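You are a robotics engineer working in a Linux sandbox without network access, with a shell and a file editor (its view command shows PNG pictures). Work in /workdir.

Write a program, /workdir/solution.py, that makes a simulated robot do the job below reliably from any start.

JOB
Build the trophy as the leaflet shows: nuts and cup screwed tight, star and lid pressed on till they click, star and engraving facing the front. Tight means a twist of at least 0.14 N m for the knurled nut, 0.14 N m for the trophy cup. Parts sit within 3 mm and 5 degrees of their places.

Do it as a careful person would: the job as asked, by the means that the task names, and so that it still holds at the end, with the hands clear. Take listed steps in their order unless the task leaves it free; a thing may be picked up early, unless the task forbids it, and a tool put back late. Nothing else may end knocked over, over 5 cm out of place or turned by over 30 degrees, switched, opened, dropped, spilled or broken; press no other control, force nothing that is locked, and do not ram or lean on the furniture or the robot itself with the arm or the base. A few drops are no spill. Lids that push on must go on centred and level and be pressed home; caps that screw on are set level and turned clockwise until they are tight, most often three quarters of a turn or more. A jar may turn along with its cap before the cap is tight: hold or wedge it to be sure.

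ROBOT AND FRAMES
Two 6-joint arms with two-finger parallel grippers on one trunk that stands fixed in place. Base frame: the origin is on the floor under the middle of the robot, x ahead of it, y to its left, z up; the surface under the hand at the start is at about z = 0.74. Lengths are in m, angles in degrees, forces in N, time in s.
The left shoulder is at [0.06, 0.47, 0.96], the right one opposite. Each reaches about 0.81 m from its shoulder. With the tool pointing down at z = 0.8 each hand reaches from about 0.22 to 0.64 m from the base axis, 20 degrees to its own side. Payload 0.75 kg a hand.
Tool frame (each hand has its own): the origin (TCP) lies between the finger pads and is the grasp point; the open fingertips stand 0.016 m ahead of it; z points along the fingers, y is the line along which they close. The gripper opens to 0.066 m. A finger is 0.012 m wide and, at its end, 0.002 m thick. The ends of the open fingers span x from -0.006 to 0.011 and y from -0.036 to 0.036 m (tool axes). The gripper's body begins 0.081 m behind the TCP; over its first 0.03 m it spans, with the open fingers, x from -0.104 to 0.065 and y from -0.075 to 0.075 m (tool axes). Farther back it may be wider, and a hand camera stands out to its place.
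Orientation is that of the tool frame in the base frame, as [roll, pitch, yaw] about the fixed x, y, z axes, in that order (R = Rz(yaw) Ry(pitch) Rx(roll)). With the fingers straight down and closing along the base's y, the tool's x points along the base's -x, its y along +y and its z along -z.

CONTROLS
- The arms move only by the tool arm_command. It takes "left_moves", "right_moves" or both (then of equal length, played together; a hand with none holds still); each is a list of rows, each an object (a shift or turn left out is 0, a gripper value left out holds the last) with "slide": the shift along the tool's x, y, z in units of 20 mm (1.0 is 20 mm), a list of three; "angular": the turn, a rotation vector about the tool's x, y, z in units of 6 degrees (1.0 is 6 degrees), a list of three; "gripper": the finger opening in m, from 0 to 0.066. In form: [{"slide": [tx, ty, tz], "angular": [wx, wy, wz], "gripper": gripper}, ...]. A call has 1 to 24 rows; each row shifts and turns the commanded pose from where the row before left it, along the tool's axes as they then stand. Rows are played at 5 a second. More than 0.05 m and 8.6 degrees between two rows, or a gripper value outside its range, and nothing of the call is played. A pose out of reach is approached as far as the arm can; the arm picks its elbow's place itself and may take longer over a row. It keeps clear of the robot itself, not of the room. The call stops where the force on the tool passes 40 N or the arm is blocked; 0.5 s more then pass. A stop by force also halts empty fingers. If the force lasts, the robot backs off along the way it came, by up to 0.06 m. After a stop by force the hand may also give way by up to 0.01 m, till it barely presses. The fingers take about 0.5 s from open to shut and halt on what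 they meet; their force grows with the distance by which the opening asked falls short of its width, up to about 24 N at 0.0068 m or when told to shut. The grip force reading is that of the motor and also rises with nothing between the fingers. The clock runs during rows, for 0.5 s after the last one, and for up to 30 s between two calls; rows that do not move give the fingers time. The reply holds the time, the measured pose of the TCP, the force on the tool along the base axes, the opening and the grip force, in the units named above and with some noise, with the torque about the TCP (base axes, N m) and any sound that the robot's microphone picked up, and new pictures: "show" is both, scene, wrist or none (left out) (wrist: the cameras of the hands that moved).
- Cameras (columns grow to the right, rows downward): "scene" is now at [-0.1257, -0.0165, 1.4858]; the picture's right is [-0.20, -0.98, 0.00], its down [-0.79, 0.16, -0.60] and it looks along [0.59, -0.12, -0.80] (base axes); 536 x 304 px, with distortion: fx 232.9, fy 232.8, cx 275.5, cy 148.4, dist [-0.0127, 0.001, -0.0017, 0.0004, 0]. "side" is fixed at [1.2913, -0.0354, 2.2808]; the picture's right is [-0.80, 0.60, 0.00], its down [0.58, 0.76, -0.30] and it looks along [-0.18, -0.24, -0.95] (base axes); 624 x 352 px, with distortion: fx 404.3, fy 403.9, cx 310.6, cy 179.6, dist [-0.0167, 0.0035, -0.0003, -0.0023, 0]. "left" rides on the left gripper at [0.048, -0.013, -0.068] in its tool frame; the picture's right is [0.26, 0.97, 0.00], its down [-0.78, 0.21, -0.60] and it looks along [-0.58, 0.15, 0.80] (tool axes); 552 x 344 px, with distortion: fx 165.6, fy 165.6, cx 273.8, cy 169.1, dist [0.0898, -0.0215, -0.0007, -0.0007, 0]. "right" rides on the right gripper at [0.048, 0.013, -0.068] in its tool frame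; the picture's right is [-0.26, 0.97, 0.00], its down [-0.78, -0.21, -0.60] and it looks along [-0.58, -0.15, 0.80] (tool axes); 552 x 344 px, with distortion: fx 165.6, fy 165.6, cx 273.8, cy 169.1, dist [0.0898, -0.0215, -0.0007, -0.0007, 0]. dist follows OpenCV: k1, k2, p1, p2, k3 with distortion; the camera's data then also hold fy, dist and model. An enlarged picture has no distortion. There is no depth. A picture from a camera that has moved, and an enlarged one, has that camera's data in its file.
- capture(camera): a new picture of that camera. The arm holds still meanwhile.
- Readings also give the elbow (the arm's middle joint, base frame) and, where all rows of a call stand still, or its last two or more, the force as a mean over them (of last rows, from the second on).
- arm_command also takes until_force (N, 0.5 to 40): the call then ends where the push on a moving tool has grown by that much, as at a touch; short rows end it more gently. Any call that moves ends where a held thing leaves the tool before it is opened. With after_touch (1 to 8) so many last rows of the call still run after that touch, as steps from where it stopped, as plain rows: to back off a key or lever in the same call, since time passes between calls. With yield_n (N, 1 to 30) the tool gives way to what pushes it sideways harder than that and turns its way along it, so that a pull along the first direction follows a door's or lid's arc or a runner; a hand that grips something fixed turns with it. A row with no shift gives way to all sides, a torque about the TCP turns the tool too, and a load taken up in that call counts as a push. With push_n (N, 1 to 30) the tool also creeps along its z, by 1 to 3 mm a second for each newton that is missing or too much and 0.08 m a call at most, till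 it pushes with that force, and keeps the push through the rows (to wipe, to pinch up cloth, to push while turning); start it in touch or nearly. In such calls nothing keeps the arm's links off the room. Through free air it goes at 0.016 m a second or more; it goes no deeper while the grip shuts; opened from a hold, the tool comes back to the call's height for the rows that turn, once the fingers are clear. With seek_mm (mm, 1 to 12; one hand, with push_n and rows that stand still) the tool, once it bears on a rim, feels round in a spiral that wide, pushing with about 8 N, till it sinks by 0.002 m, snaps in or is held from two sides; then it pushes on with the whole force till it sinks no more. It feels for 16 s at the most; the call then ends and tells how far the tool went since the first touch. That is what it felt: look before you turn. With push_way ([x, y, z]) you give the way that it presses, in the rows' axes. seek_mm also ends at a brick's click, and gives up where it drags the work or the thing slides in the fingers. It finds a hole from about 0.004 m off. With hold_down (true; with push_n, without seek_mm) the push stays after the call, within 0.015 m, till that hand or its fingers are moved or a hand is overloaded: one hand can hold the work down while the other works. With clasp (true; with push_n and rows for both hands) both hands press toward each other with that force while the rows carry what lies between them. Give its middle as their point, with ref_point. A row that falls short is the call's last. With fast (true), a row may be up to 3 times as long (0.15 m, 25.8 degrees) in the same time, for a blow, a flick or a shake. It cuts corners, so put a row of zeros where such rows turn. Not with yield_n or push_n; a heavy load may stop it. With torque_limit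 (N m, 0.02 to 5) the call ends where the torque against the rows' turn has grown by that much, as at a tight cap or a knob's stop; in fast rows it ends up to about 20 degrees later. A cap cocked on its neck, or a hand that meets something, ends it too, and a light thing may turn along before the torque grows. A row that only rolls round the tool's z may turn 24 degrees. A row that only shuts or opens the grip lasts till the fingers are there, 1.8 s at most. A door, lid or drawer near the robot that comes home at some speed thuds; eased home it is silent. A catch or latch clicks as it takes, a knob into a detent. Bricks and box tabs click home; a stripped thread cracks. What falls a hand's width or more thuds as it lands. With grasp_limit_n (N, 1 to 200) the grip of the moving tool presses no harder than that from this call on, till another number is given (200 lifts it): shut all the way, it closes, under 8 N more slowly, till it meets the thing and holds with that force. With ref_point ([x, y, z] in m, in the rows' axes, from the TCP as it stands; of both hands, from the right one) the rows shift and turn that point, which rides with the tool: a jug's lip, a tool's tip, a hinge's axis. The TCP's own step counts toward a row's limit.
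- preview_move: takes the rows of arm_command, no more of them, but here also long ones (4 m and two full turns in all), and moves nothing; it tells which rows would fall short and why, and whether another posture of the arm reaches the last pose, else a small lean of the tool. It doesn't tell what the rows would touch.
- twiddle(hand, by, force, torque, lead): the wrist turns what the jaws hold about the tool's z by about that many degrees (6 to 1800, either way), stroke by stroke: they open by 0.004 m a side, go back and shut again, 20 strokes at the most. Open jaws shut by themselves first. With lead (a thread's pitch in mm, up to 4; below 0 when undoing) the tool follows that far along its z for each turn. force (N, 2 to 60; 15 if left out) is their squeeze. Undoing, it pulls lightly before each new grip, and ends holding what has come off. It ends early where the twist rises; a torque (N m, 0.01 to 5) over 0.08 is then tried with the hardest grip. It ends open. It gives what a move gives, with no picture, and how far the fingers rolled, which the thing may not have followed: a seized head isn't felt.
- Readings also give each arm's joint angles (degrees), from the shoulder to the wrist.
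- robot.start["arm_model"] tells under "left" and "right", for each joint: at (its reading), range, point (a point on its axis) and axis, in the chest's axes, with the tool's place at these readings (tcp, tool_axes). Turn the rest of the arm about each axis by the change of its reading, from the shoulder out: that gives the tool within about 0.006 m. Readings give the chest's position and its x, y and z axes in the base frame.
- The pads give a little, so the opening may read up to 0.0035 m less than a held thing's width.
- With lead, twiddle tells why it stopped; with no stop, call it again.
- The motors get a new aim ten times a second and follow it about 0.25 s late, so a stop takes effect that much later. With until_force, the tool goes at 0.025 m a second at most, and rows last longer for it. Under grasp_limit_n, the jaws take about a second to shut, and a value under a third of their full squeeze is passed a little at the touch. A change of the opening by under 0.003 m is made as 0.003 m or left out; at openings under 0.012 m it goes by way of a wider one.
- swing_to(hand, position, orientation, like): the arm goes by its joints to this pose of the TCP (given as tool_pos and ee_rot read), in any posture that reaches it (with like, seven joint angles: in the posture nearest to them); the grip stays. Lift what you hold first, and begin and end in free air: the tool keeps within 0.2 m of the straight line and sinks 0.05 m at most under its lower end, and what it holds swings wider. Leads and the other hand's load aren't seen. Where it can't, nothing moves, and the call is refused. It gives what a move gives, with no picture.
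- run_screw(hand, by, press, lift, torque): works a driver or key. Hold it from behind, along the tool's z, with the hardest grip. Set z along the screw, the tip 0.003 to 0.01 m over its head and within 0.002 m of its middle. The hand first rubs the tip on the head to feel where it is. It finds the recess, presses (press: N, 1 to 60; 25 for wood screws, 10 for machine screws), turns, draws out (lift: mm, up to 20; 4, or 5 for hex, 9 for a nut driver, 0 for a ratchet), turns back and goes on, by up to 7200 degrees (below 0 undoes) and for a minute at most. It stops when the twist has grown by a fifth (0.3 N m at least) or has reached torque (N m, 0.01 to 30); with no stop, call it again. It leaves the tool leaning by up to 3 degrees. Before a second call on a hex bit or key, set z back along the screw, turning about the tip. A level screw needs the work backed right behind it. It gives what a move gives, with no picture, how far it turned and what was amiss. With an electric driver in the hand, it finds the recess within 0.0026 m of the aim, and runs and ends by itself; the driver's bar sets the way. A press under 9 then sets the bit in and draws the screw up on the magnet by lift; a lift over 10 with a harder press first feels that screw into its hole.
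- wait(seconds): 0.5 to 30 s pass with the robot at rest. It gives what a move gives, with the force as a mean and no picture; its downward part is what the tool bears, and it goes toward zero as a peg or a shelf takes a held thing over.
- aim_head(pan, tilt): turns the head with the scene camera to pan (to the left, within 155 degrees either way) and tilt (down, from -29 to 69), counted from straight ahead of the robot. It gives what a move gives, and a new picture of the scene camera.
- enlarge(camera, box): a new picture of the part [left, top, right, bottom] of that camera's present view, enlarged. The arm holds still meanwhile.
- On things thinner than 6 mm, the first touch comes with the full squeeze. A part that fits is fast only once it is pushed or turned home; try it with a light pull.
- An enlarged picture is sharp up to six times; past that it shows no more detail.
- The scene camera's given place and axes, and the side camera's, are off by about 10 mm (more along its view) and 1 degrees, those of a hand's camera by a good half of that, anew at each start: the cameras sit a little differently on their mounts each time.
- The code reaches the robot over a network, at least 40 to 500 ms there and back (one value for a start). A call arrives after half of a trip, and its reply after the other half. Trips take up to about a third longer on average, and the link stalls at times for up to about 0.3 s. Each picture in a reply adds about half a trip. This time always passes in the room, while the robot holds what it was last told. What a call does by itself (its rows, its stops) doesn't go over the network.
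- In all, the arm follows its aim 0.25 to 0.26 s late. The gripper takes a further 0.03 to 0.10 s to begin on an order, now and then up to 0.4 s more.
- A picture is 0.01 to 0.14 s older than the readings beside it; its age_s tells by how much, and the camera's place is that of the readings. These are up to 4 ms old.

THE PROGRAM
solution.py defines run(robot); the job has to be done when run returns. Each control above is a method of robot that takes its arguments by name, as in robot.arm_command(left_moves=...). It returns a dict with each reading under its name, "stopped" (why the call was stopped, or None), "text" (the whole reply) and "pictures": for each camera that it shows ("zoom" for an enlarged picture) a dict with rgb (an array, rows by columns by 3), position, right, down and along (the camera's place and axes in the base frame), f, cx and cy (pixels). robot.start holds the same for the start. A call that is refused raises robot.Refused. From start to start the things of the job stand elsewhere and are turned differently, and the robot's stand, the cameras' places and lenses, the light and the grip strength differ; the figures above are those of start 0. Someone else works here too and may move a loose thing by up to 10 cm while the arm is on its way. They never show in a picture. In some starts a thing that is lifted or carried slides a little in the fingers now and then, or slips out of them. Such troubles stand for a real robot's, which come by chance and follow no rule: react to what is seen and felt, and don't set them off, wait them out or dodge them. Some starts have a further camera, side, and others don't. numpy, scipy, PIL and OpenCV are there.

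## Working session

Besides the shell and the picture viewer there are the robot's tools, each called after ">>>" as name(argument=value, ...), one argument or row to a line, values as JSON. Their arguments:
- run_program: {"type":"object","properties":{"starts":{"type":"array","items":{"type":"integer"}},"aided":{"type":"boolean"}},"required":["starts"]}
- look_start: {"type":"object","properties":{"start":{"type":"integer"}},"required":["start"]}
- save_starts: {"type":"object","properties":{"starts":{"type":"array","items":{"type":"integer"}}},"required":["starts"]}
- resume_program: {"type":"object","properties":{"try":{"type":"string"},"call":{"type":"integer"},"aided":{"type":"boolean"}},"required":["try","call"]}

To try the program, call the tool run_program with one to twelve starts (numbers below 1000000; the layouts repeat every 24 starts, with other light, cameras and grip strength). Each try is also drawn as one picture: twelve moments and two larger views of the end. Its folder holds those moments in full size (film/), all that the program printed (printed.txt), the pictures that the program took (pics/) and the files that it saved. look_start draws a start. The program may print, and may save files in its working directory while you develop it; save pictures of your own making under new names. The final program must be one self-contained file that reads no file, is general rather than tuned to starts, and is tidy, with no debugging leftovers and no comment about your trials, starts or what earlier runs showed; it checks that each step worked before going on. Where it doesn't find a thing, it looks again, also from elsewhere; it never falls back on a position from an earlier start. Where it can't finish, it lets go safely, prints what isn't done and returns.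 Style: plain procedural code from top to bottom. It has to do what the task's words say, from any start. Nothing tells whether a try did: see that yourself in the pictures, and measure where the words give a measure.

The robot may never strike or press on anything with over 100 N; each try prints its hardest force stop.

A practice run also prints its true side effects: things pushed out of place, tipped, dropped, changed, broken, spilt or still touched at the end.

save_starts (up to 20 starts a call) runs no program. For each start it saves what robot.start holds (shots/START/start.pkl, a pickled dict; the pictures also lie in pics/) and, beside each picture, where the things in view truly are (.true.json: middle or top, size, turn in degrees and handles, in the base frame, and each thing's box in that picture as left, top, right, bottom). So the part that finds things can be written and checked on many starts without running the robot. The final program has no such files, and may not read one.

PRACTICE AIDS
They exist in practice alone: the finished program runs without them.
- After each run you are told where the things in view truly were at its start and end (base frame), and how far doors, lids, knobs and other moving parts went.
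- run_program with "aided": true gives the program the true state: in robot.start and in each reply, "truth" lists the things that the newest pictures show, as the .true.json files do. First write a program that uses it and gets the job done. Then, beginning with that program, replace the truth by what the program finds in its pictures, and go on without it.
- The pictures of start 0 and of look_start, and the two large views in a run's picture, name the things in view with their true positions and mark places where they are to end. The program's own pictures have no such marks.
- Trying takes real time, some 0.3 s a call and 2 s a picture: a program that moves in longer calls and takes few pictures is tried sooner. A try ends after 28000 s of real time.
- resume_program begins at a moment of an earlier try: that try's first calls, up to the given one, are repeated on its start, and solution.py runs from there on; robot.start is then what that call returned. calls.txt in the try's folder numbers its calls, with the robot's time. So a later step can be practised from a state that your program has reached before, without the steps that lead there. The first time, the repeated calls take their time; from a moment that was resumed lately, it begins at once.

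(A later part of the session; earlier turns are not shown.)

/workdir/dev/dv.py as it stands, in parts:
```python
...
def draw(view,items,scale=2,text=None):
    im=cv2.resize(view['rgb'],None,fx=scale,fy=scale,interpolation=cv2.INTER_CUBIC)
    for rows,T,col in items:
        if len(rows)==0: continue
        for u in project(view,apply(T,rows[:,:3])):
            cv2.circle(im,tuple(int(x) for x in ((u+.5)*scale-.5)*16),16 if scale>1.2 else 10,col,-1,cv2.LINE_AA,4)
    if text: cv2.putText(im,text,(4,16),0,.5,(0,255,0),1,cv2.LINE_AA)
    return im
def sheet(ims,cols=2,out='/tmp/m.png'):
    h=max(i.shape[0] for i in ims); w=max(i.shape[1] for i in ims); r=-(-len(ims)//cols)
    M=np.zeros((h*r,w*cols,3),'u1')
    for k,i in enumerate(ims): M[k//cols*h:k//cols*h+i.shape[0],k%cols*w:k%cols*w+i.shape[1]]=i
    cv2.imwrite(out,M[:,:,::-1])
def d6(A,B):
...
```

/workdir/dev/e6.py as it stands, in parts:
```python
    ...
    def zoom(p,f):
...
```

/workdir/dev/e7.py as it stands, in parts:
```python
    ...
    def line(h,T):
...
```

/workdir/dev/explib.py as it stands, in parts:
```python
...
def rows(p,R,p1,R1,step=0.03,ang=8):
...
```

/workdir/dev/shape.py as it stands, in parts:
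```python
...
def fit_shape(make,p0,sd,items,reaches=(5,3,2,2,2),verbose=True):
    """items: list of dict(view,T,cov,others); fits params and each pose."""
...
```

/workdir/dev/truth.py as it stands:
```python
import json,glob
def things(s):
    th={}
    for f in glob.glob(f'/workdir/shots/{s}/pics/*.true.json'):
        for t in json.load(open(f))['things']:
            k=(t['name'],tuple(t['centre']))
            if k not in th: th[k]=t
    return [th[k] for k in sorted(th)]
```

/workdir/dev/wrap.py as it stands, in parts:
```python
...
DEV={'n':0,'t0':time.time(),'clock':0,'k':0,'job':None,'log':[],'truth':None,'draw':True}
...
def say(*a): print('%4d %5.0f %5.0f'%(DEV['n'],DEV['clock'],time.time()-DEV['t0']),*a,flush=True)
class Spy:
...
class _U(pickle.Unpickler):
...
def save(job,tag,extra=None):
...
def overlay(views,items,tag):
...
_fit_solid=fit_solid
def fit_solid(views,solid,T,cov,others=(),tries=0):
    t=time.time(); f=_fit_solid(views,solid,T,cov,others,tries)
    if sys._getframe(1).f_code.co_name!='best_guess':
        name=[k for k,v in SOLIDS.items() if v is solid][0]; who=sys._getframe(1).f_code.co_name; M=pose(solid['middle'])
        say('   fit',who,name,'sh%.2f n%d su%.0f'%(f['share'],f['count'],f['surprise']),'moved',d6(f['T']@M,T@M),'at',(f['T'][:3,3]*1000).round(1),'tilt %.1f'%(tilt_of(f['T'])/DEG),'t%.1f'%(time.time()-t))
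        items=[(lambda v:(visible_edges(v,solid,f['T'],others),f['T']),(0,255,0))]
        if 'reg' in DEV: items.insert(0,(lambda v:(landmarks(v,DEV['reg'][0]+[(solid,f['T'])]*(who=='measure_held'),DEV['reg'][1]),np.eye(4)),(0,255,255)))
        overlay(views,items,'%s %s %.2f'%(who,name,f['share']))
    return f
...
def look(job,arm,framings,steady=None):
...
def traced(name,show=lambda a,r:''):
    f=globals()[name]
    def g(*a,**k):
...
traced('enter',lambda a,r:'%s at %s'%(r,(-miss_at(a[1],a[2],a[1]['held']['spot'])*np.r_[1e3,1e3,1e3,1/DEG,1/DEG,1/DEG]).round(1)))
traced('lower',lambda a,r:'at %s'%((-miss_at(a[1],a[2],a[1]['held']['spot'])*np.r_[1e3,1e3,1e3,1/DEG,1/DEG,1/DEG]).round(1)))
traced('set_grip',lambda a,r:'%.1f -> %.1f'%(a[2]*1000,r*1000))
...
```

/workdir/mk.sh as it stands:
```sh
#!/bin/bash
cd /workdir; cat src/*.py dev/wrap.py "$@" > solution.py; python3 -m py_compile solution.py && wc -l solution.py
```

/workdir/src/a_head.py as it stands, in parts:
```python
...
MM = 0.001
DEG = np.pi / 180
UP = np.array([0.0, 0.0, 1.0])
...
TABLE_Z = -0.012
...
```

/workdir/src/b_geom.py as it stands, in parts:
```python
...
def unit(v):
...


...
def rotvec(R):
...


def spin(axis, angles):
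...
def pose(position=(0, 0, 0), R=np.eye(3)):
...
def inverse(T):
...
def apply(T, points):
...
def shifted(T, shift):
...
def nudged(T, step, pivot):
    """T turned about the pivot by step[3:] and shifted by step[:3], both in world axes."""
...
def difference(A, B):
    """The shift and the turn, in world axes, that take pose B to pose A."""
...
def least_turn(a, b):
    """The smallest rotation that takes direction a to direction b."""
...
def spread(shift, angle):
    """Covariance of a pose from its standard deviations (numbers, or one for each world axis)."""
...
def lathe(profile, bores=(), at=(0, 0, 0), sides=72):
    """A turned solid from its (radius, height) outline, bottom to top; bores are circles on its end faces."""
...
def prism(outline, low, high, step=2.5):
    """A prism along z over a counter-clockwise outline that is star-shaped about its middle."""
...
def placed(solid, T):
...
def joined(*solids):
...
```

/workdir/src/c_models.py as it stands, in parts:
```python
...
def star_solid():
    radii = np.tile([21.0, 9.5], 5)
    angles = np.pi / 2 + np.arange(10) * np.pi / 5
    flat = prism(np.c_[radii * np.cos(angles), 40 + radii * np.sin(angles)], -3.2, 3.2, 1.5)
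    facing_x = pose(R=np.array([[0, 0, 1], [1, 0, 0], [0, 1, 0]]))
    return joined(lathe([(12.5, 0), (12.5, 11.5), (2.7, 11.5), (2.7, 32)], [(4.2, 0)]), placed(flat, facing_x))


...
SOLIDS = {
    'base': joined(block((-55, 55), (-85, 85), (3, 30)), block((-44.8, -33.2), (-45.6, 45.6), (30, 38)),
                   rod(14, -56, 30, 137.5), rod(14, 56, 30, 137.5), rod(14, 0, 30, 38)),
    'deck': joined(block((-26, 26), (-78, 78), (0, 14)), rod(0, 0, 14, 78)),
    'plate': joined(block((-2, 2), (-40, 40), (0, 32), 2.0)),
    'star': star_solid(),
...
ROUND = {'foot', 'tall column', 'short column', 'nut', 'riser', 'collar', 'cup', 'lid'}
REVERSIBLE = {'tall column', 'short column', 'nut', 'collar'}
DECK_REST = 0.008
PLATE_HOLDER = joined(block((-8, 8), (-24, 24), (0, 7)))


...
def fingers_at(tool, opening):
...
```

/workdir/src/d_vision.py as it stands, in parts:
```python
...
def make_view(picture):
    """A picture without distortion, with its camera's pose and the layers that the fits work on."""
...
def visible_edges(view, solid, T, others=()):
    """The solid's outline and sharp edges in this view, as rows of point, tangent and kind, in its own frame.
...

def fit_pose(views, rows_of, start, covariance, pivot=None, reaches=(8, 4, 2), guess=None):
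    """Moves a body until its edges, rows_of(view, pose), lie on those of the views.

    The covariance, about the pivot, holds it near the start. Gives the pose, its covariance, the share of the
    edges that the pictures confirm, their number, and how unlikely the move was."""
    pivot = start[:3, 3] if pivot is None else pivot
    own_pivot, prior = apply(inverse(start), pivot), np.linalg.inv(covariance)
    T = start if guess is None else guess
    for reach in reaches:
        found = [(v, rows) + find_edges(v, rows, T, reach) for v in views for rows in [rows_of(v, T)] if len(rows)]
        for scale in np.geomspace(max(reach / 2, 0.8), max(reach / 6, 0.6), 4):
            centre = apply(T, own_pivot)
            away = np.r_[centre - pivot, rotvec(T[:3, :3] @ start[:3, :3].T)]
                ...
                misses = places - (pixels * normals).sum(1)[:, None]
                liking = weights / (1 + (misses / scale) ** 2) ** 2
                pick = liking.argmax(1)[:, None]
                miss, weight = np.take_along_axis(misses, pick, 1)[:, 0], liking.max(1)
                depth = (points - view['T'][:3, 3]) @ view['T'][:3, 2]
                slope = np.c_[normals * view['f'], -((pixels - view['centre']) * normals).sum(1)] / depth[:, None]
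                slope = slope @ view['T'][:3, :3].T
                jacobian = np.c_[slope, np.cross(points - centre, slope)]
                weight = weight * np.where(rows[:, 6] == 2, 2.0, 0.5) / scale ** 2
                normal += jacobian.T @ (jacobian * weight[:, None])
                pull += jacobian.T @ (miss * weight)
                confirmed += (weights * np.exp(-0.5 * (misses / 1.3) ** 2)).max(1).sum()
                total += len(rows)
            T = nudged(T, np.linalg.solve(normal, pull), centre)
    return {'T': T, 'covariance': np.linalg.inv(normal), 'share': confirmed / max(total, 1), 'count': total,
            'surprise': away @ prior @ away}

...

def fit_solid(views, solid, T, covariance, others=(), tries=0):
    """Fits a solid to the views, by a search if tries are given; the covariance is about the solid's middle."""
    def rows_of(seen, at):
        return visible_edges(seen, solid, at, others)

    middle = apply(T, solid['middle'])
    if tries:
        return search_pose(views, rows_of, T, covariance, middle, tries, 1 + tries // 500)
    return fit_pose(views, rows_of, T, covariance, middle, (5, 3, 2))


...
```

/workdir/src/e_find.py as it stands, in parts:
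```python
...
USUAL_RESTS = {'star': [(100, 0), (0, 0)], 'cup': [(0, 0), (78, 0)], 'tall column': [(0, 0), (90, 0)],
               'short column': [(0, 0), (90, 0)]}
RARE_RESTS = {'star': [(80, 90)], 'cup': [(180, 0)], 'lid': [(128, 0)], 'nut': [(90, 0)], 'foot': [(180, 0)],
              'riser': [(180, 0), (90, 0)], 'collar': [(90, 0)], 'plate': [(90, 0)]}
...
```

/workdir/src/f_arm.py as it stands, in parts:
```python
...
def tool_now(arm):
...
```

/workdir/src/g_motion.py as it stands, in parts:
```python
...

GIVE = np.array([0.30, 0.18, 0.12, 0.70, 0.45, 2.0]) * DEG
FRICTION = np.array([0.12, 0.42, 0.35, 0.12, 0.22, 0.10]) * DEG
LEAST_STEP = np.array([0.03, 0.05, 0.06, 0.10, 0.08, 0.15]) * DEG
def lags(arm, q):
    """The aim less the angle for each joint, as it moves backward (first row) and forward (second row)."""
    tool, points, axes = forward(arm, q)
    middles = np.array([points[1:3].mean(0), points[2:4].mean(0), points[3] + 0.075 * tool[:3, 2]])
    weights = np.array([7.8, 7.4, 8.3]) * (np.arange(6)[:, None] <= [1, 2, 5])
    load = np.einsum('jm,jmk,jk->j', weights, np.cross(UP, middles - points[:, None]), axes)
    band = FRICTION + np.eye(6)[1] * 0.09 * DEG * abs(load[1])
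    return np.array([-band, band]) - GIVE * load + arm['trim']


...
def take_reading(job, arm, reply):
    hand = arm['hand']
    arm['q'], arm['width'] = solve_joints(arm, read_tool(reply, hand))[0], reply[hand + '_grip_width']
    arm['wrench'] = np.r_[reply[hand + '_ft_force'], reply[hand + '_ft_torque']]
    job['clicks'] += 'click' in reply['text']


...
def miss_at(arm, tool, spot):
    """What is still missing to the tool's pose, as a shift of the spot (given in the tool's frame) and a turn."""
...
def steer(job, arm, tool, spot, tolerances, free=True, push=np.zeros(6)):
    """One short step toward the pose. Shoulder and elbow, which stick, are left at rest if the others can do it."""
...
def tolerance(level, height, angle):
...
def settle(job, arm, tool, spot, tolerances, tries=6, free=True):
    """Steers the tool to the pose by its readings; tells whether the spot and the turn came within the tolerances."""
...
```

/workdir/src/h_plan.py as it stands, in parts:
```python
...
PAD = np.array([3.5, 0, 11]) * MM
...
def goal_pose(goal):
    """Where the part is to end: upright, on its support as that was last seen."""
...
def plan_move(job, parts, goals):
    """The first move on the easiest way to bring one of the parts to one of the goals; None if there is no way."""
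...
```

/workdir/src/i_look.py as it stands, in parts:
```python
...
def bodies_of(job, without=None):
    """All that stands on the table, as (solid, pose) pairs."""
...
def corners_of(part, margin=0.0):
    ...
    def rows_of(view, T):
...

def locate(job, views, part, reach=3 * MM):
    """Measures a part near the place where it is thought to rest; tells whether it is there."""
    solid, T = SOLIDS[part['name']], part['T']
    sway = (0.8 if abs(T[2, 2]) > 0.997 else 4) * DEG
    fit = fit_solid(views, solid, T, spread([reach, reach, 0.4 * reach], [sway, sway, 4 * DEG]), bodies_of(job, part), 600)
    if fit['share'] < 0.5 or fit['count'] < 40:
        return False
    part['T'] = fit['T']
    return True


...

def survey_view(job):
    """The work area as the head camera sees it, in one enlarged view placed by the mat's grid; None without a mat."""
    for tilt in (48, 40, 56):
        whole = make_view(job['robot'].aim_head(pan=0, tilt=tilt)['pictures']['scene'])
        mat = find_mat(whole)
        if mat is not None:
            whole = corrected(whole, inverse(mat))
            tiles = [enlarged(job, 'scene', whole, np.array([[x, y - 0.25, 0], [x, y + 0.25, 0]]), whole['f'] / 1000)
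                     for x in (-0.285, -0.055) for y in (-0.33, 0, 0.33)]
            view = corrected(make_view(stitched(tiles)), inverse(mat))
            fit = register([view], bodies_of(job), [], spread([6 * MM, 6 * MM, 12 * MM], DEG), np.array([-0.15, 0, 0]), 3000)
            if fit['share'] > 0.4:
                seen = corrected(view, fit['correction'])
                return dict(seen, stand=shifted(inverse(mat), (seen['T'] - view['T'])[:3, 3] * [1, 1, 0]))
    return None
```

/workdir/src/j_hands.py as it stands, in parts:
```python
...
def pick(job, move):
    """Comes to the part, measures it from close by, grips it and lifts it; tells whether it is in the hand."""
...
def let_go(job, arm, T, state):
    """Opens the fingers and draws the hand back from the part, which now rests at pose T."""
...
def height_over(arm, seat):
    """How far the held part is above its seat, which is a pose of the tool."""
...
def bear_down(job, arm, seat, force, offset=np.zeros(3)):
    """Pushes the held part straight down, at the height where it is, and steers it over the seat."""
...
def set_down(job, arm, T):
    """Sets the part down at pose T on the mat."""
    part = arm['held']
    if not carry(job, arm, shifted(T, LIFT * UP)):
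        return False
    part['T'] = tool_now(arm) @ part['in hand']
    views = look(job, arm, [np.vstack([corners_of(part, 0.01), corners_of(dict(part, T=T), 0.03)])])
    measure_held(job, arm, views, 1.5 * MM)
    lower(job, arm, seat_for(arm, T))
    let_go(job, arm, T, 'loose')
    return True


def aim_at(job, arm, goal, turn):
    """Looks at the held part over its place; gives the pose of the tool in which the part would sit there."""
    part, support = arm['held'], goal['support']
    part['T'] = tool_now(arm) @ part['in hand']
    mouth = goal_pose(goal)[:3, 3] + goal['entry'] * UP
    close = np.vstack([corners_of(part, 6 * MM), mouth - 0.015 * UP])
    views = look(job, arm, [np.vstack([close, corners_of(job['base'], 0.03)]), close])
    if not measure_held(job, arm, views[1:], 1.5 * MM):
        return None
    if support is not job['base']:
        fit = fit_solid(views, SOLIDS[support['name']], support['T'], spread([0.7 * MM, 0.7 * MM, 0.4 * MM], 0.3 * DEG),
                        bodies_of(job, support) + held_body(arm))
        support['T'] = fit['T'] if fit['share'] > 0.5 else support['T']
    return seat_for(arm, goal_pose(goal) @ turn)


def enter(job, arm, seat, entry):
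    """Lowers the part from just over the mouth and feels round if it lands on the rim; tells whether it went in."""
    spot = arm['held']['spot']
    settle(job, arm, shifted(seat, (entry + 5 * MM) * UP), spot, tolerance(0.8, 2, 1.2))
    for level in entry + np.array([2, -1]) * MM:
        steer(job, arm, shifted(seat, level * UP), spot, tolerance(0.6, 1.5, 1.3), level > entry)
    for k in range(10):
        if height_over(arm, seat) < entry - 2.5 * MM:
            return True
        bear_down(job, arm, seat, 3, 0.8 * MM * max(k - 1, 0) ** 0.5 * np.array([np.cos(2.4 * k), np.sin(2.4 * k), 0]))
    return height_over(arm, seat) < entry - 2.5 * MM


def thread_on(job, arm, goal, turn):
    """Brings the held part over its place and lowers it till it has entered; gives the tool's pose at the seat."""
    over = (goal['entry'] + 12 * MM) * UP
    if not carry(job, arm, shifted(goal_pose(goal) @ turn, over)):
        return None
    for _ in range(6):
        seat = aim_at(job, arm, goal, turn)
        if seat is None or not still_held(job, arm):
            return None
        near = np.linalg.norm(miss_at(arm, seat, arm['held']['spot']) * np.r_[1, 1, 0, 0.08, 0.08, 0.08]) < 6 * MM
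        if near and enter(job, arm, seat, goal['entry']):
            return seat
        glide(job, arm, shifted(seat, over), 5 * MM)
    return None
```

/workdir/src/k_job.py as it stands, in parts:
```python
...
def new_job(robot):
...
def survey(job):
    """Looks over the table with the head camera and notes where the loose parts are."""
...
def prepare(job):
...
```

View /tmp/m.png

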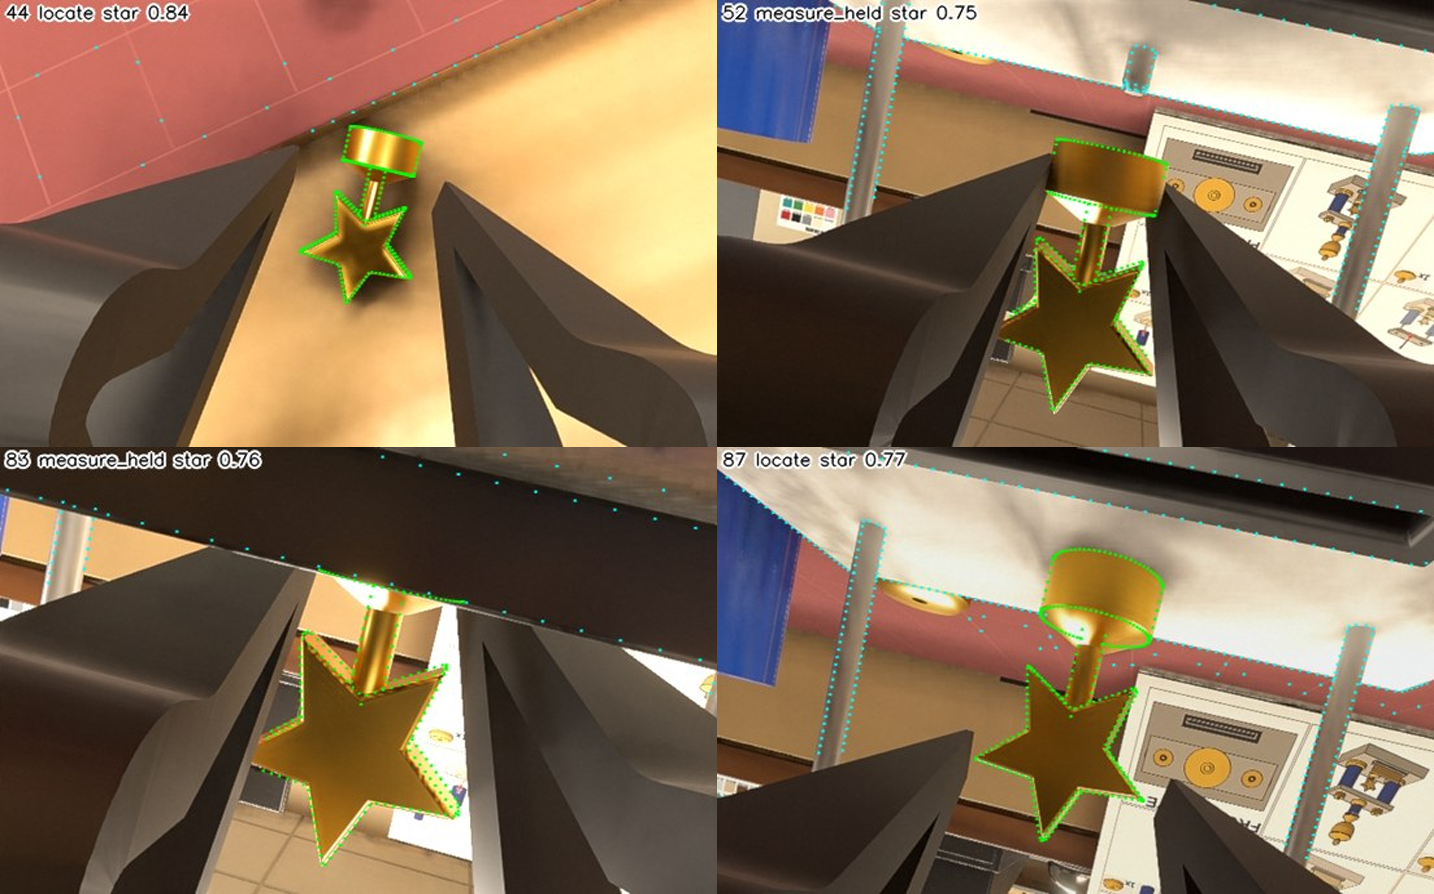

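```bash
cd /workdir; cat dev/shape.py dev/dv.py; ls runs/021_start2/pics; python3 -c "
import cv2,numpy as np,glob
F=sorted(glob.glob('runs/021_start2/pics/*zoom.png'))
print(F)
I=[cv2.imread(f) for f in F]
crops=[I[0][80:260,190:370],I[2][90:330,180:420],I[4][80:340,160:420],I[5][60:320,160:420]]
cv2.imwrite('/tmp/m.png',np.vstack([np.hstack([cv2.resize(c,(640,640),interpolation=cv2.INTER_CUBIC) for c in crops[k:k+2]]) for k in (0,2)]))
"
```

```text
from dv import *
from truth import things
def fit_shape(make,p0,sd,items,reaches=(5,3,2,2,2),verbose=True):
    """items: list of dict(view,T,cov,others); fits params and each pose."""
    p=np.array(p0,float); sd=np.array(sd,float); n=len(p)
    for it in items: it['T0']=it['T'].copy()
    for reach in reaches:
        S=make(p); dE=[]
        for j in range(n):
            for e in (1e-3,-1e-3):
                S2=make(p+np.eye(n)[j]*e)
                if len(S2['edges'])==len(S['edges']): break
            dE.append((S2['edges'][:,:3]-S['edges'][:,:3])/e)
        dE=np.array(dE)
        key={tuple(r):i for i,r in enumerate(np.c_[S['edges'][:,:3],abs(S['edges'][:,3:6])].round(9))}
        N=n+6*len(items); obs=[]
        for k,it in enumerate(items):
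            v,T=it['view'],it['T']; rows=visible_edges(v,S,T,it.get('others',()))
            idx=[key[tuple(r)] for r in np.c_[rows[:,:3],abs(rows[:,3:6])].round(9)]
            nr,pl,wt=find_edges(v,rows,T,reach); P=apply(T,rows[:,:3]); px=project(v,P)
            depth=(P-v['T'][:3,3])@v['T'][:3,2]
            sl=(np.c_[nr*v['f'],-((px-v['centre'])*nr).sum(1)]/depth[:,None])@v['T'][:3,:3].T
            J=np.zeros((len(rows),N)); J[:,:n]=np.einsum('jnk,nk->nj',dE[:,idx]@T[:3,:3].T,sl)
            J[:,n+6*k:n+6*k+6]=np.c_[sl,np.cross(P-T[:3,3],sl)]
            obs.append((J,pl-(px*nr).sum(1)[:,None],wt))
        x=np.zeros(N); Pi=np.zeros((N,N)); aw=np.zeros(N); Pi[:n,:n]=np.diag(1/sd**2); aw[:n]=p-p0
        for k,it in enumerate(items):
            s=slice(n+6*k,n+6*k+6); Pi[s,s]=np.linalg.inv(it['cov']); aw[s]=difference(it['T'],it['T0'])
        for scale in np.geomspace(max(reach/2,.8),max(reach/5,.6),5):
            A=Pi.copy(); b=-Pi@aw; conf=tot=0
            for J,m,wt in obs:
                r=m-(J@x)[:,None]; lk=wt/(1+(r/scale)**2)**2; j=lk.argmax(1); a=np.arange(len(j)); w=lk[a,j]/scale**2
                A+=J.T@(J*w[:,None]); b+=J.T@(m[a,j]*w); conf+=(wt*np.exp(-.5*r**2)).max(1).sum(); tot+=len(j)
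            x=np.linalg.solve(A,b)
        p=p+x[:n]
        for k,it in enumerate(items): it['T']=nudged(it['T'],x[n+6*k:n+6*k+6],it['T'][:3,3])
        if verbose: print(reach,p.round(2).tolist(),round(conf/tot,2))
    print('sd',np.sqrt(np.diag(np.linalg.inv(A))[:n]).round(2))
    return p
import sys, json, glob, pickle, time, os
sys.path.insert(0,'/workdir/dev')
for _f in sorted(glob.glob('/workdir/src/*.py')): exec(compile(open(_f).read(),_f,'exec'))
np.set_printoptions(precision=2, suppress=True, linewidth=170)
def loadpic(f):
    d=json.load(open(f.replace('.png','.json')))
    d={k:(np.array(v) if isinstance(v,list) else v) for k,v in d.items()}
    d['rgb']=cv2.imread(f)[:,:,::-1].copy(); return d
def draw(view,items,scale=2,text=None):
    im=cv2.resize(view['rgb'],None,fx=scale,fy=scale,interpolation=cv2.INTER_CUBIC)
    for rows,T,col in items:
        if len(rows)==0: continue
        for u in project(view,apply(T,rows[:,:3])):
            cv2.circle(im,tuple(int(x) for x in ((u+.5)*scale-.5)*16),16 if scale>1.2 else 10,col,-1,cv2.LINE_AA,4)
    if text: cv2.putText(im,text,(4,16),0,.5,(0,255,0),1,cv2.LINE_AA)
    return im
def sheet(ims,cols=2,out='/tmp/m.png'):
    h=max(i.shape[0] for i in ims); w=max(i.shape[1] for i in ims); r=-(-len(ims)//cols)
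    M=np.zeros((h*r,w*cols,3),'u1')
    for k,i in enumerate(ims): M[k//cols*h:k//cols*h+i.shape[0],k%cols*w:k%cols*w+i.shape[1]]=i
    cv2.imwrite(out,M[:,:,::-1])
def d6(A,B):
    d=difference(A,B); return np.r_[d[:3]*1000,d[3:]/DEG]
NAMES={'wide column foot':'foot','tall column':'tall column','upper deck':'deck','small riser':'riser','short column':'short column','flat collar':'collar','engraved plate':'plate','knurled nut':'nut','star ornament':'star','trophy cup':'cup','trophy lid':'lid','trophy base':'base'}
def tool_of(r,h): return pose(r[h+'_tool_pos'],Rotation.from_euler('xyz',r[h+'_ee_rot'],degrees=True).as_matrix())
049_zoom.json
049_zoom.png
057_zoom.json
057_zoom.png
067_zoom.json
067_zoom.png
068_zoom.json
068_zoom.png
104_zoom.json
104_zoom.png
105_zoom.json
105_zoom.png
109_zoom.json
109_zoom.png
['runs/021_start2/pics/049_zoom.png', 'runs/021_start2/pics/057_zoom.png', 'runs/021_start2/pics/067_zoom.png', 'runs/021_start2/pics/068_zoom.png', 'runs/021_start2/pics/104_zoom.png', 'runs/021_start2/pics/105_zoom.png', 'runs/021_start2/pics/109_zoom.png']
```

View /tmp/m.png

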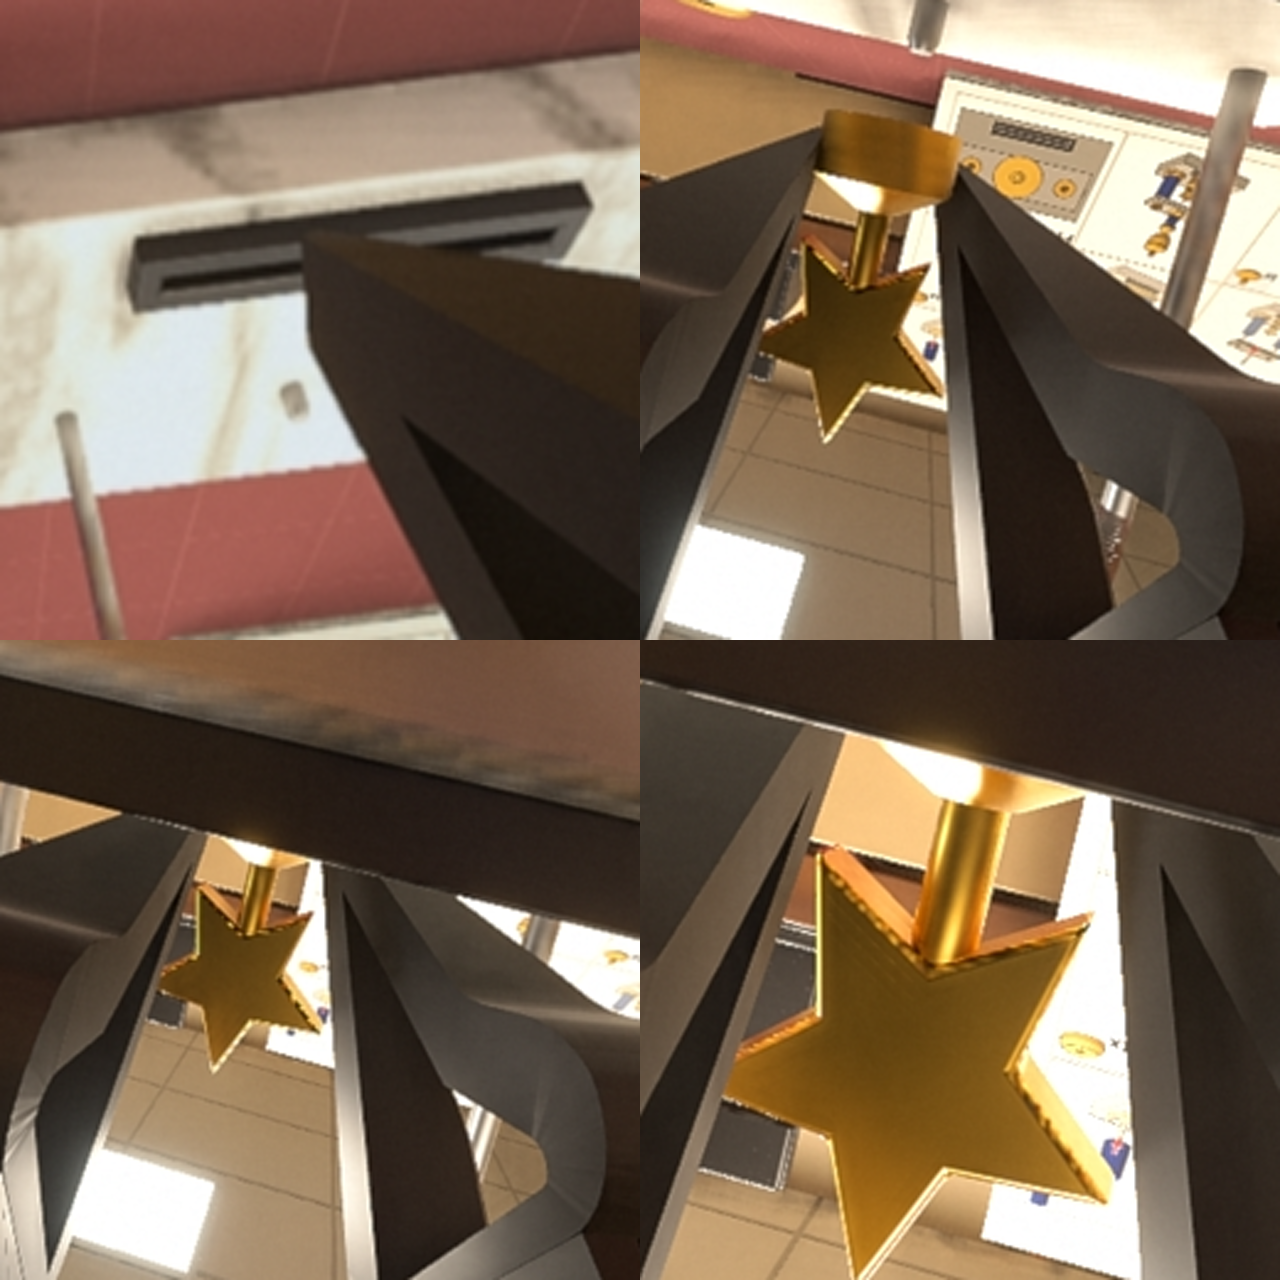

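```bash
cd /workdir; cat > dev/looks.py <<'EOF'
from dv import *
import pickle
class _U(pickle.Unpickler):
    def persistent_load(s,k): return SOLIDS[k]
def load(name): return _U(open(name,'rb')).load()
def load_look(f):
    job,hand,views,truth=load(f); arm=[a for a in job['arms'] if a['hand']==hand][0]; out=[]
    for v in views:
        rgb=cv2.imdecode(v['rgb'],1); R=v['T'][:3,:3]
        w=make_view({'rgb':rgb,'f':v['f'],'cx':v['centre'][0],'cy':v['centre'][1],'right':R[:,0],'down':R[:,1],'along':R[:,2],'position':v['T'][:3,3]})
        w['screens']=fingers_at(v['T']@inverse(arm['mount']),arm['width']); w['sure']=v['sure']; out.append(w)
    return job,arm,out,truth
EOF
cat > dev/s1.py <<'EOF'
from looks import *
from shape import fit_shape
def make(p):
    R,r,h,t,rb,hb,rs,rc,hc=p
    radii = np.tile([R, r], 5); angles = np.pi / 2 + np.arange(10) * np.pi / 5
    flat = prism(np.c_[radii * np.cos(angles), h + radii * np.sin(angles)], -t, t, 1.5)
    facing_x = pose(R=np.array([[0, 0, 1], [1, 0, 0], [0, 1, 0]]))
    return joined(lathe([(rb, 0), (rb, hb),(rc,hb), (rs+.5, hc), (rs,hc),(rs, 32)], [(4.2, 0)]), placed(flat, facing_x))
items=[]
for n in (44,52,83,87):
    job,arm,views,truth=load_look('/workdir/runs/021_start2/look_%04d.pkl'%n)
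    part=[p for p in job['parts'] if p['name']=='star'][0]
    T=tool_now(arm)@part['in hand'] if arm['held'] else part['T']
    cov=spread(2*MM,3*DEG)
    if n==44: T=fit_solid(views,SOLIDS['star'],T,spread(3*MM,3*DEG),[],600)['T']
    if n in(83,87): T=goal_pose(job['goals'][0])@pose(R=spin(2,np.pi*(T[0,0]<0))); cov=spread(.3*MM,[.3*DEG,.3*DEG,3*DEG])
    items.append(dict(view=views[-1],T=T,cov=cov,others=bodies_of(job,part)))
p=fit_shape(make,[21,9.5,40,3.2,12.3,11,2.7,10,17],[1,1,1,1,.5,1,.5,2,2],items,(6,5,4,3,2,2,2))
for it in items: print(d6(it['T'],it['T0']),it['T'][:3,3]*1000)
S=make(p)
sheet([draw(it['view'],[(visible_edges(it['view'],S,it['T'],it['others']),it['T'],(0,255,0))],1.3) for it in items])
EOF
cd dev; python3 s1.py
```

```text
6 [20.5, 9.27, 39.92, 2.99, 12.71, 11.08, 2.71, 10.36, 16.19] 0.7
5 [20.34, 9.17, 39.99, 3.27, 12.74, 11.08, 2.6, 10.92, 16.14] 0.74
4 [20.26, 9.16, 39.96, 3.34, 12.79, 11.0, 2.6, 11.39, 15.95] 0.77
3 [20.16, 9.17, 39.95, 3.4, 12.78, 11.0, 2.6, 11.71, 15.84] 0.78
2 [20.12, 9.18, 39.94, 3.45, 12.78, 10.96, 2.6, 12.03, 15.77] 0.78
2 [20.12, 9.19, 39.95, 3.44, 12.76, 10.95, 2.59, 12.13, 15.75] 0.78
2 [20.1, 9.19, 39.94, 3.46, 12.77, 10.95, 2.59, 12.14, 15.75] 0.78
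sd [0.05 0.03 0.08 0.09 0.04 0.04 0.03 0.19 0.06]
[-0.13  0.33 -0.61  1.23 -0.9   0.19] [-278.95  228.6     3.49]
[ 1.02 -0.33 -0.7  -0.58 -4.58 -0.93] [-129.21   -1.67   53.59]
[0.2  0.06 0.22 0.3  0.31 0.63] [-130.43    0.32   29.99]
[-0.08 -0.22  0.39 -0.46 -0.04  4.04] [-130.71    0.04   30.17]
```

View /tmp/m.png

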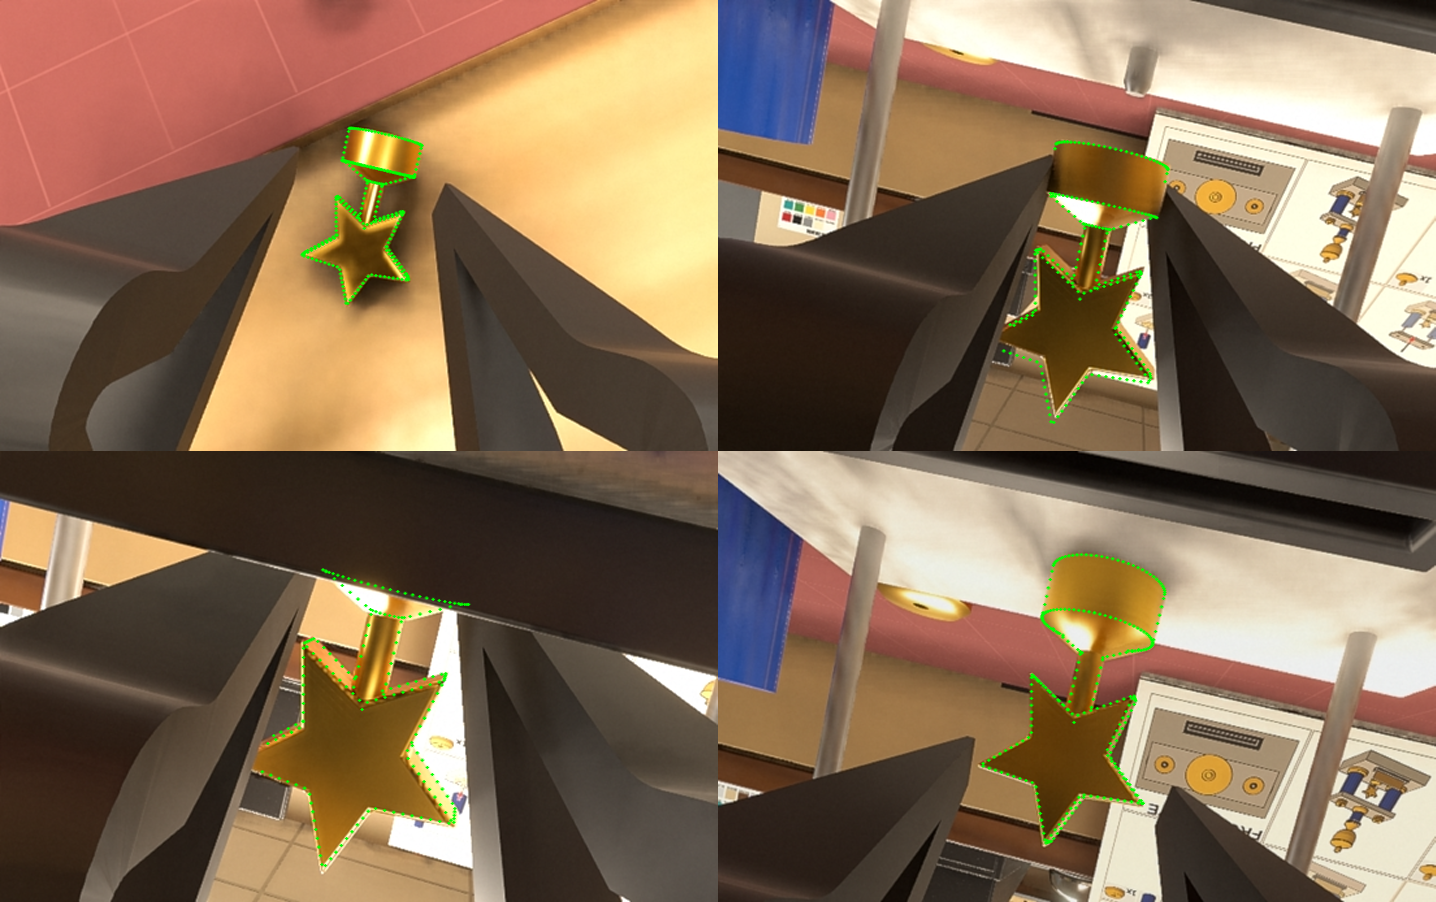

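```bash
cd /workdir
python3 - <<'EOF'
import re
def sub(f,a,b):
    s=open(f).read(); assert s.count(a)==1,(f,a,s.count(a)); open(f,'w').write(s.replace(a,b))
sub('src/c_models.py','[21.0, 9.5]','[20.3, 9.2]')
sub('src/c_models.py','-3.2, 3.2, 1.5','-3.3, 3.3, 1.5')
sub('src/c_models.py','[(12.5, 0), (12.5, 11.5), (2.7, 11.5), (2.7, 32)]','[(12.8, 0), (12.8, 11), (2.6, 16), (2.6, 32)]')
# tempered fits
sub('src/d_vision.py','''def fit_pose(views, rows_of, start, covariance, pivot=None, reaches=(8, 4, 2), guess=None):
    """Moves a body until its edges, rows_of(view, pose), lie on those of the views.

    The covariance, about the pivot, holds it near the start. Gives the pose, its covariance, the share of the
    edges that the pictures confirm, their number, and how unlikely the move was."""''','''def fit_pose(views, rows_of, start, covariance, pivot=None, reaches=(8, 4, 2), guess=None, worth=np.inf):
    """Moves a body until its edges, rows_of(view, pose), lie on those of the views.

    The covariance, about the pivot, holds it near the start; a view counts for so many edges as it is worth. Gives
    the pose, its covariance, the share of the edges that are confirmed, their number, and how unlikely the move was."""''')
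sub('src/d_vision.py',"weight = weight * np.where(rows[:, 6] == 2, 2.0, 0.5) / scale ** 2","weight = weight * np.where(rows[:, 6] == 2, 2.0, 0.5) / scale ** 2 * min(1, worth / len(rows))")
sub('src/d_vision.py','''def fit_solid(views, solid, T, covariance, others=(), tries=0):
    """Fits a solid to the views, by a search if tries are given; the covariance is about the solid's middle."""''','''def fit_solid(views, solid, T, covariance, others=(), tries=0, guess=None):
    """Fits a solid to the views; the covariance is about the solid's middle.

    With tries it is a search. With a guess, an earlier fit, it keeps only what the views tell beyond the model's flaws."""''')
sub('src/d_vision.py','''    return fit_pose(views, rows_of, T, covariance, middle, (5, 3, 2))
''','''    if guess is not None:
        return fit_pose(views, rows_of, T, covariance, middle, (4, 3, 2), guess, 12)
    return fit_pose(views, rows_of, T, covariance, middle, (5, 3, 2))
''')
sub('src/g_motion.py','''GIVE = np.array([0.30, 0.18, 0.12, 0.70, 0.45, 2.0]) * DEG
''','''SAG = np.array([0.30, 0.18, 0.12, 0.70, 0.45, 2.0]) * DEG
GIVE = np.array([0.29, 0.29, 0.19, 0.80, 0.45, 2.0]) * DEG
''')
sub('src/g_motion.py',"- GIVE * load +","- SAG * load +")
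sub('src/g_motion.py',"job['clicks'] += 'click' in reply['text']","job['clicks'] += any(sound in str(reply.get('heard')) for sound in ('snap', 'click'))")
s=open('src/i_look.py').read()
a=s.index('def locate('); b=s.index('def survey_view(')
s=s[:a]+'''def nearest_rest(name, T):
    """The pose nearest to T in which the part lies flat on the table, the mat, its support or the base."""
    solid = SOLIDS[name]
    ups = [(spin(1, tilt * DEG) @ spin(2, (roll + half) * DEG))[2] for half in (0, 180)
           for tilt, roll in USUAL_RESTS.get(name, [(0, 0)]) + RARE_RESTS.get(name, []) + [(180, 0)]]
    if name in ROUND:
        ups = [np.r_[np.hypot(*up[:2]) * unit(T[2, :2]), up[2]] for up in ups]
    up = max(ups, key=lambda up: up @ T[2, :3])
    T = nudged(T, np.r_[0, 0, 0, rotvec(least_turn(T[:3, :3] @ up, UP))], apply(T, solid['middle']))
    lowest = apply(T, solid['corners'])[:, 2].min() + (0.03 * np.ptp(solid['corners'][:, 1]) / 2 if abs(up[2]) < 0.9 else 0)
    levels = np.array([TABLE_Z, 0, BASE_TOP] + [DECK_REST] * (name == 'deck'))
    return shifted(T, (levels[np.abs(levels - lowest).argmin()] - lowest) * UP)


def locate(job, views, part, reach=3 * MM):
    """Measures a part near the place where it is thought to rest; tells whether it is there."""
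    solid, T, others = SOLIDS[part['name']], part['T'], bodies_of(job, part)
    sway = (0.8 if abs(T[2, 2]) > 0.997 else 4) * DEG
    fit = fit_solid(views, solid, T, spread([reach, reach, 0.4 * reach], [sway, sway, 4 * DEG]), others, 600)
    if fit['share'] < 0.5 or fit['count'] < 40:
        return False
    part['T'], flat = fit['T'], nearest_rest(part['name'], fit['T'])
    if np.all(np.abs(difference(flat, fit['T'])[2:]) < [3 * MM, 6 * DEG, 6 * DEG, np.pi]):
        tight = spread([2 * MM, 2 * MM, 0.3 * MM], [0.2 * DEG, 0.2 * DEG, 3 * DEG])
        second = fit_solid(views, solid, flat, tight, others, guess=fit['T'])
        part['T'] = second['T'] if second['share'] > 0.85 * fit['share'] else fit['T']
    return True


def slip_spread(arm, reach):
    """How the held part may have slid: the fingers keep it centred and square to their closing line."""
    part, tool = arm['held'], tool_now(arm)
    lever = np.eye(6)
    lever[:3, 3:] = np.cross(np.eye(3), apply(tool @ part['in hand'], SOLIDS[part['name']]['middle']) - apply(tool, PAD)).T
    axes = lever @ np.kron(np.eye(2), tool[:3, :3])
    return axes @ spread(np.array([1, 0.4, 1]) * reach, np.array([0.6, 1.6, 0.6]) * reach / MM * DEG) @ axes.T


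def measure_held(job, arm, views):
    """Measures how the part sits between the fingers; tells whether it is seen there."""
    part, tool, others = arm['held'], tool_now(arm), bodies_of(job)
    solid, T = SOLIDS[part['name']], tool @ part['in hand']
    fits = [fit_solid(views, solid, T, slip_spread(arm, reach * MM), others, tries) for reach, tries in ((1, 400), (4.5, 2000))]
    fit = fits[int(fits[1]['share'] > 1.12 * fits[0]['share'] and fits[1]['count'] > 0.7 * fits[0]['count'])]
    if fit['share'] < 0.5 or fit['count'] < 30:
        return False
    slid = np.linalg.norm(apply(fit['T'], solid['corners']) - apply(T, solid['corners']), axis=1).max()
    fit = fit_solid(views, solid, T, slip_spread(arm, max(0.7 * MM, 0.4 * slid)), others, guess=fit['T'])
    part['in hand'] = inverse(tool) @ fit['T']
    return True


'''+s[b:]
open('src/i_look.py','w').write(s)
sub('src/c_models.py','DECK_REST = 0.008\n','DECK_REST = 0.008\nBASE_TOP = 0.030\n')
s=open('src/j_hands.py').read()
s=s.replace("measure_held(job, arm, views, 1.5 * MM)","measure_held(job, arm, views)").replace("measure_held(job, arm, views[1:], 1.5 * MM)","measure_held(job, arm, views[1:])")
a=s.index('def enter('); b=s.index('def thread_on(')
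s=s[:a]+'''def enter(job, arm, seat, entry):
    """Lowers the part from just over the mouth, a little aside each time that it lands on the rim, till it is in."""
    spot = arm['held']['spot']
    for k in range(6):
        aside = 0.9 * MM * k ** 0.5 * np.array([np.cos(2.4 * k), np.sin(2.4 * k), 0])
        if k:
            steer(job, arm, shifted(seat, aside + (entry + 3 * MM) * UP), spot, tolerance(0.6, 1.5, 1.3), False)
        settle(job, arm, shifted(seat, aside + (entry + 3 * MM) * UP), spot, tolerance(0.8, 1.5, 1.2), 4)
        for depth in np.array([1, 4, 5.5]) * MM:
            steer(job, arm, shifted(seat, aside + (entry - depth) * UP), spot, tolerance(0.6, 1.2, 1.3), False)
            if height_over(arm, seat) < entry - 2.6 * MM:
                return True
    return False


def press(job, arm, seat):
    """Pushes harder and harder till the part clicks home; tells whether it did."""
    clicks = job['clicks']
    for force in (6, 12, 16, 20, 24, 28, 31):
        bear_down(job, arm, seat, force)
        if job['clicks'] > clicks:
            return True
    return False


'''+s[b:]
open('src/j_hands.py','w').write(s)
w=open('dev/wrap.py').read()
w=w.replace("def fit_solid(views,solid,T,cov,others=(),tries=0):\n    t=time.time(); f=_fit_solid(views,solid,T,cov,others,tries)","def fit_solid(views,solid,T,cov,others=(),tries=0,guess=None):\n    t=time.time(); f=_fit_solid(views,solid,T,cov,others,tries,guess)")
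w=w.replace("        overlay(views,items,'%s %s %.2f'%(who,name,f['share']))","        if not tries or f['share']<.5: overlay(views,items,'%s %s %.2f'%(who,name,f['share']))")
w=w.replace("traced('lower'","traced('steer',lambda a,r:'at %s w %s'%((-miss_at(a[1],a[2],a[3])*np.r_[1e3,1e3,1e3,1/DEG,1/DEG,1/DEG]).round(1),a[1]['wrench']))\ntraced('lower'")
open('dev/wrap.py','w').write(w)
EOF
cat > dev/x4.py <<'EOF'
def true_of(name):
    return [(t['centre'],t['yaw'],t['tilt']) for t in (DEV['truth'] or []) if name.split()[-1] in t['name'] and name.split()[0] in t['name']]
def bring(job,name):
    for n in range(5):
        goals=[g for g in job['goals'] if g['name']==name and not g['done']]
        m=plan_move(job,[p for p in job['parts'] if p['name']==name and p['state']=='loose'],goals)
        if not pick(job,m): say('pick failed'); survey(job); continue
        say('in hand',d6(m['part']['in hand'],inverse(m['grip'])))
        if m['goal']: return m
        set_down(job,m['arm'],m['rest']@m['turn'])
def do(job,name):
    m=bring(job,name); arm,goal=m['arm'],m['goal']; save(job,name+'_lifted',m)
    seat=thread_on(job,arm,goal,m['turn']); save(job,name+'_entered',(m,seat))
    if seat is None: raise Exception('not entered')
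    if goal['finish']=='screw': return m,seat
    (press if goal['finish']=='press' else lower)(job,arm,seat)
    let_go(job,arm,goal_pose(goal)@m['turn'],'placed')
    v=look(job,arm,[corners_of(m['part'],.03)])
    f=fit_solid(v,SOLIDS[name],m['part']['T'],spread(1.5*MM,1.5*DEG),bodies_of(job,m['part']))
    say('TRUE',true_of(name),'base',true_of('base'))
    goal['done']=True; save(job,name)
@guarded
def run(robot):
    job=new_job(Spy(robot)); prepare(job); save(job,'prepared')
    for name in ('star','foot','foot','tall column','tall column','plate','deck','nut'): do(job,name)
EOF
./mk.sh dev/x4.py
```

```text
1802 solution.py
```

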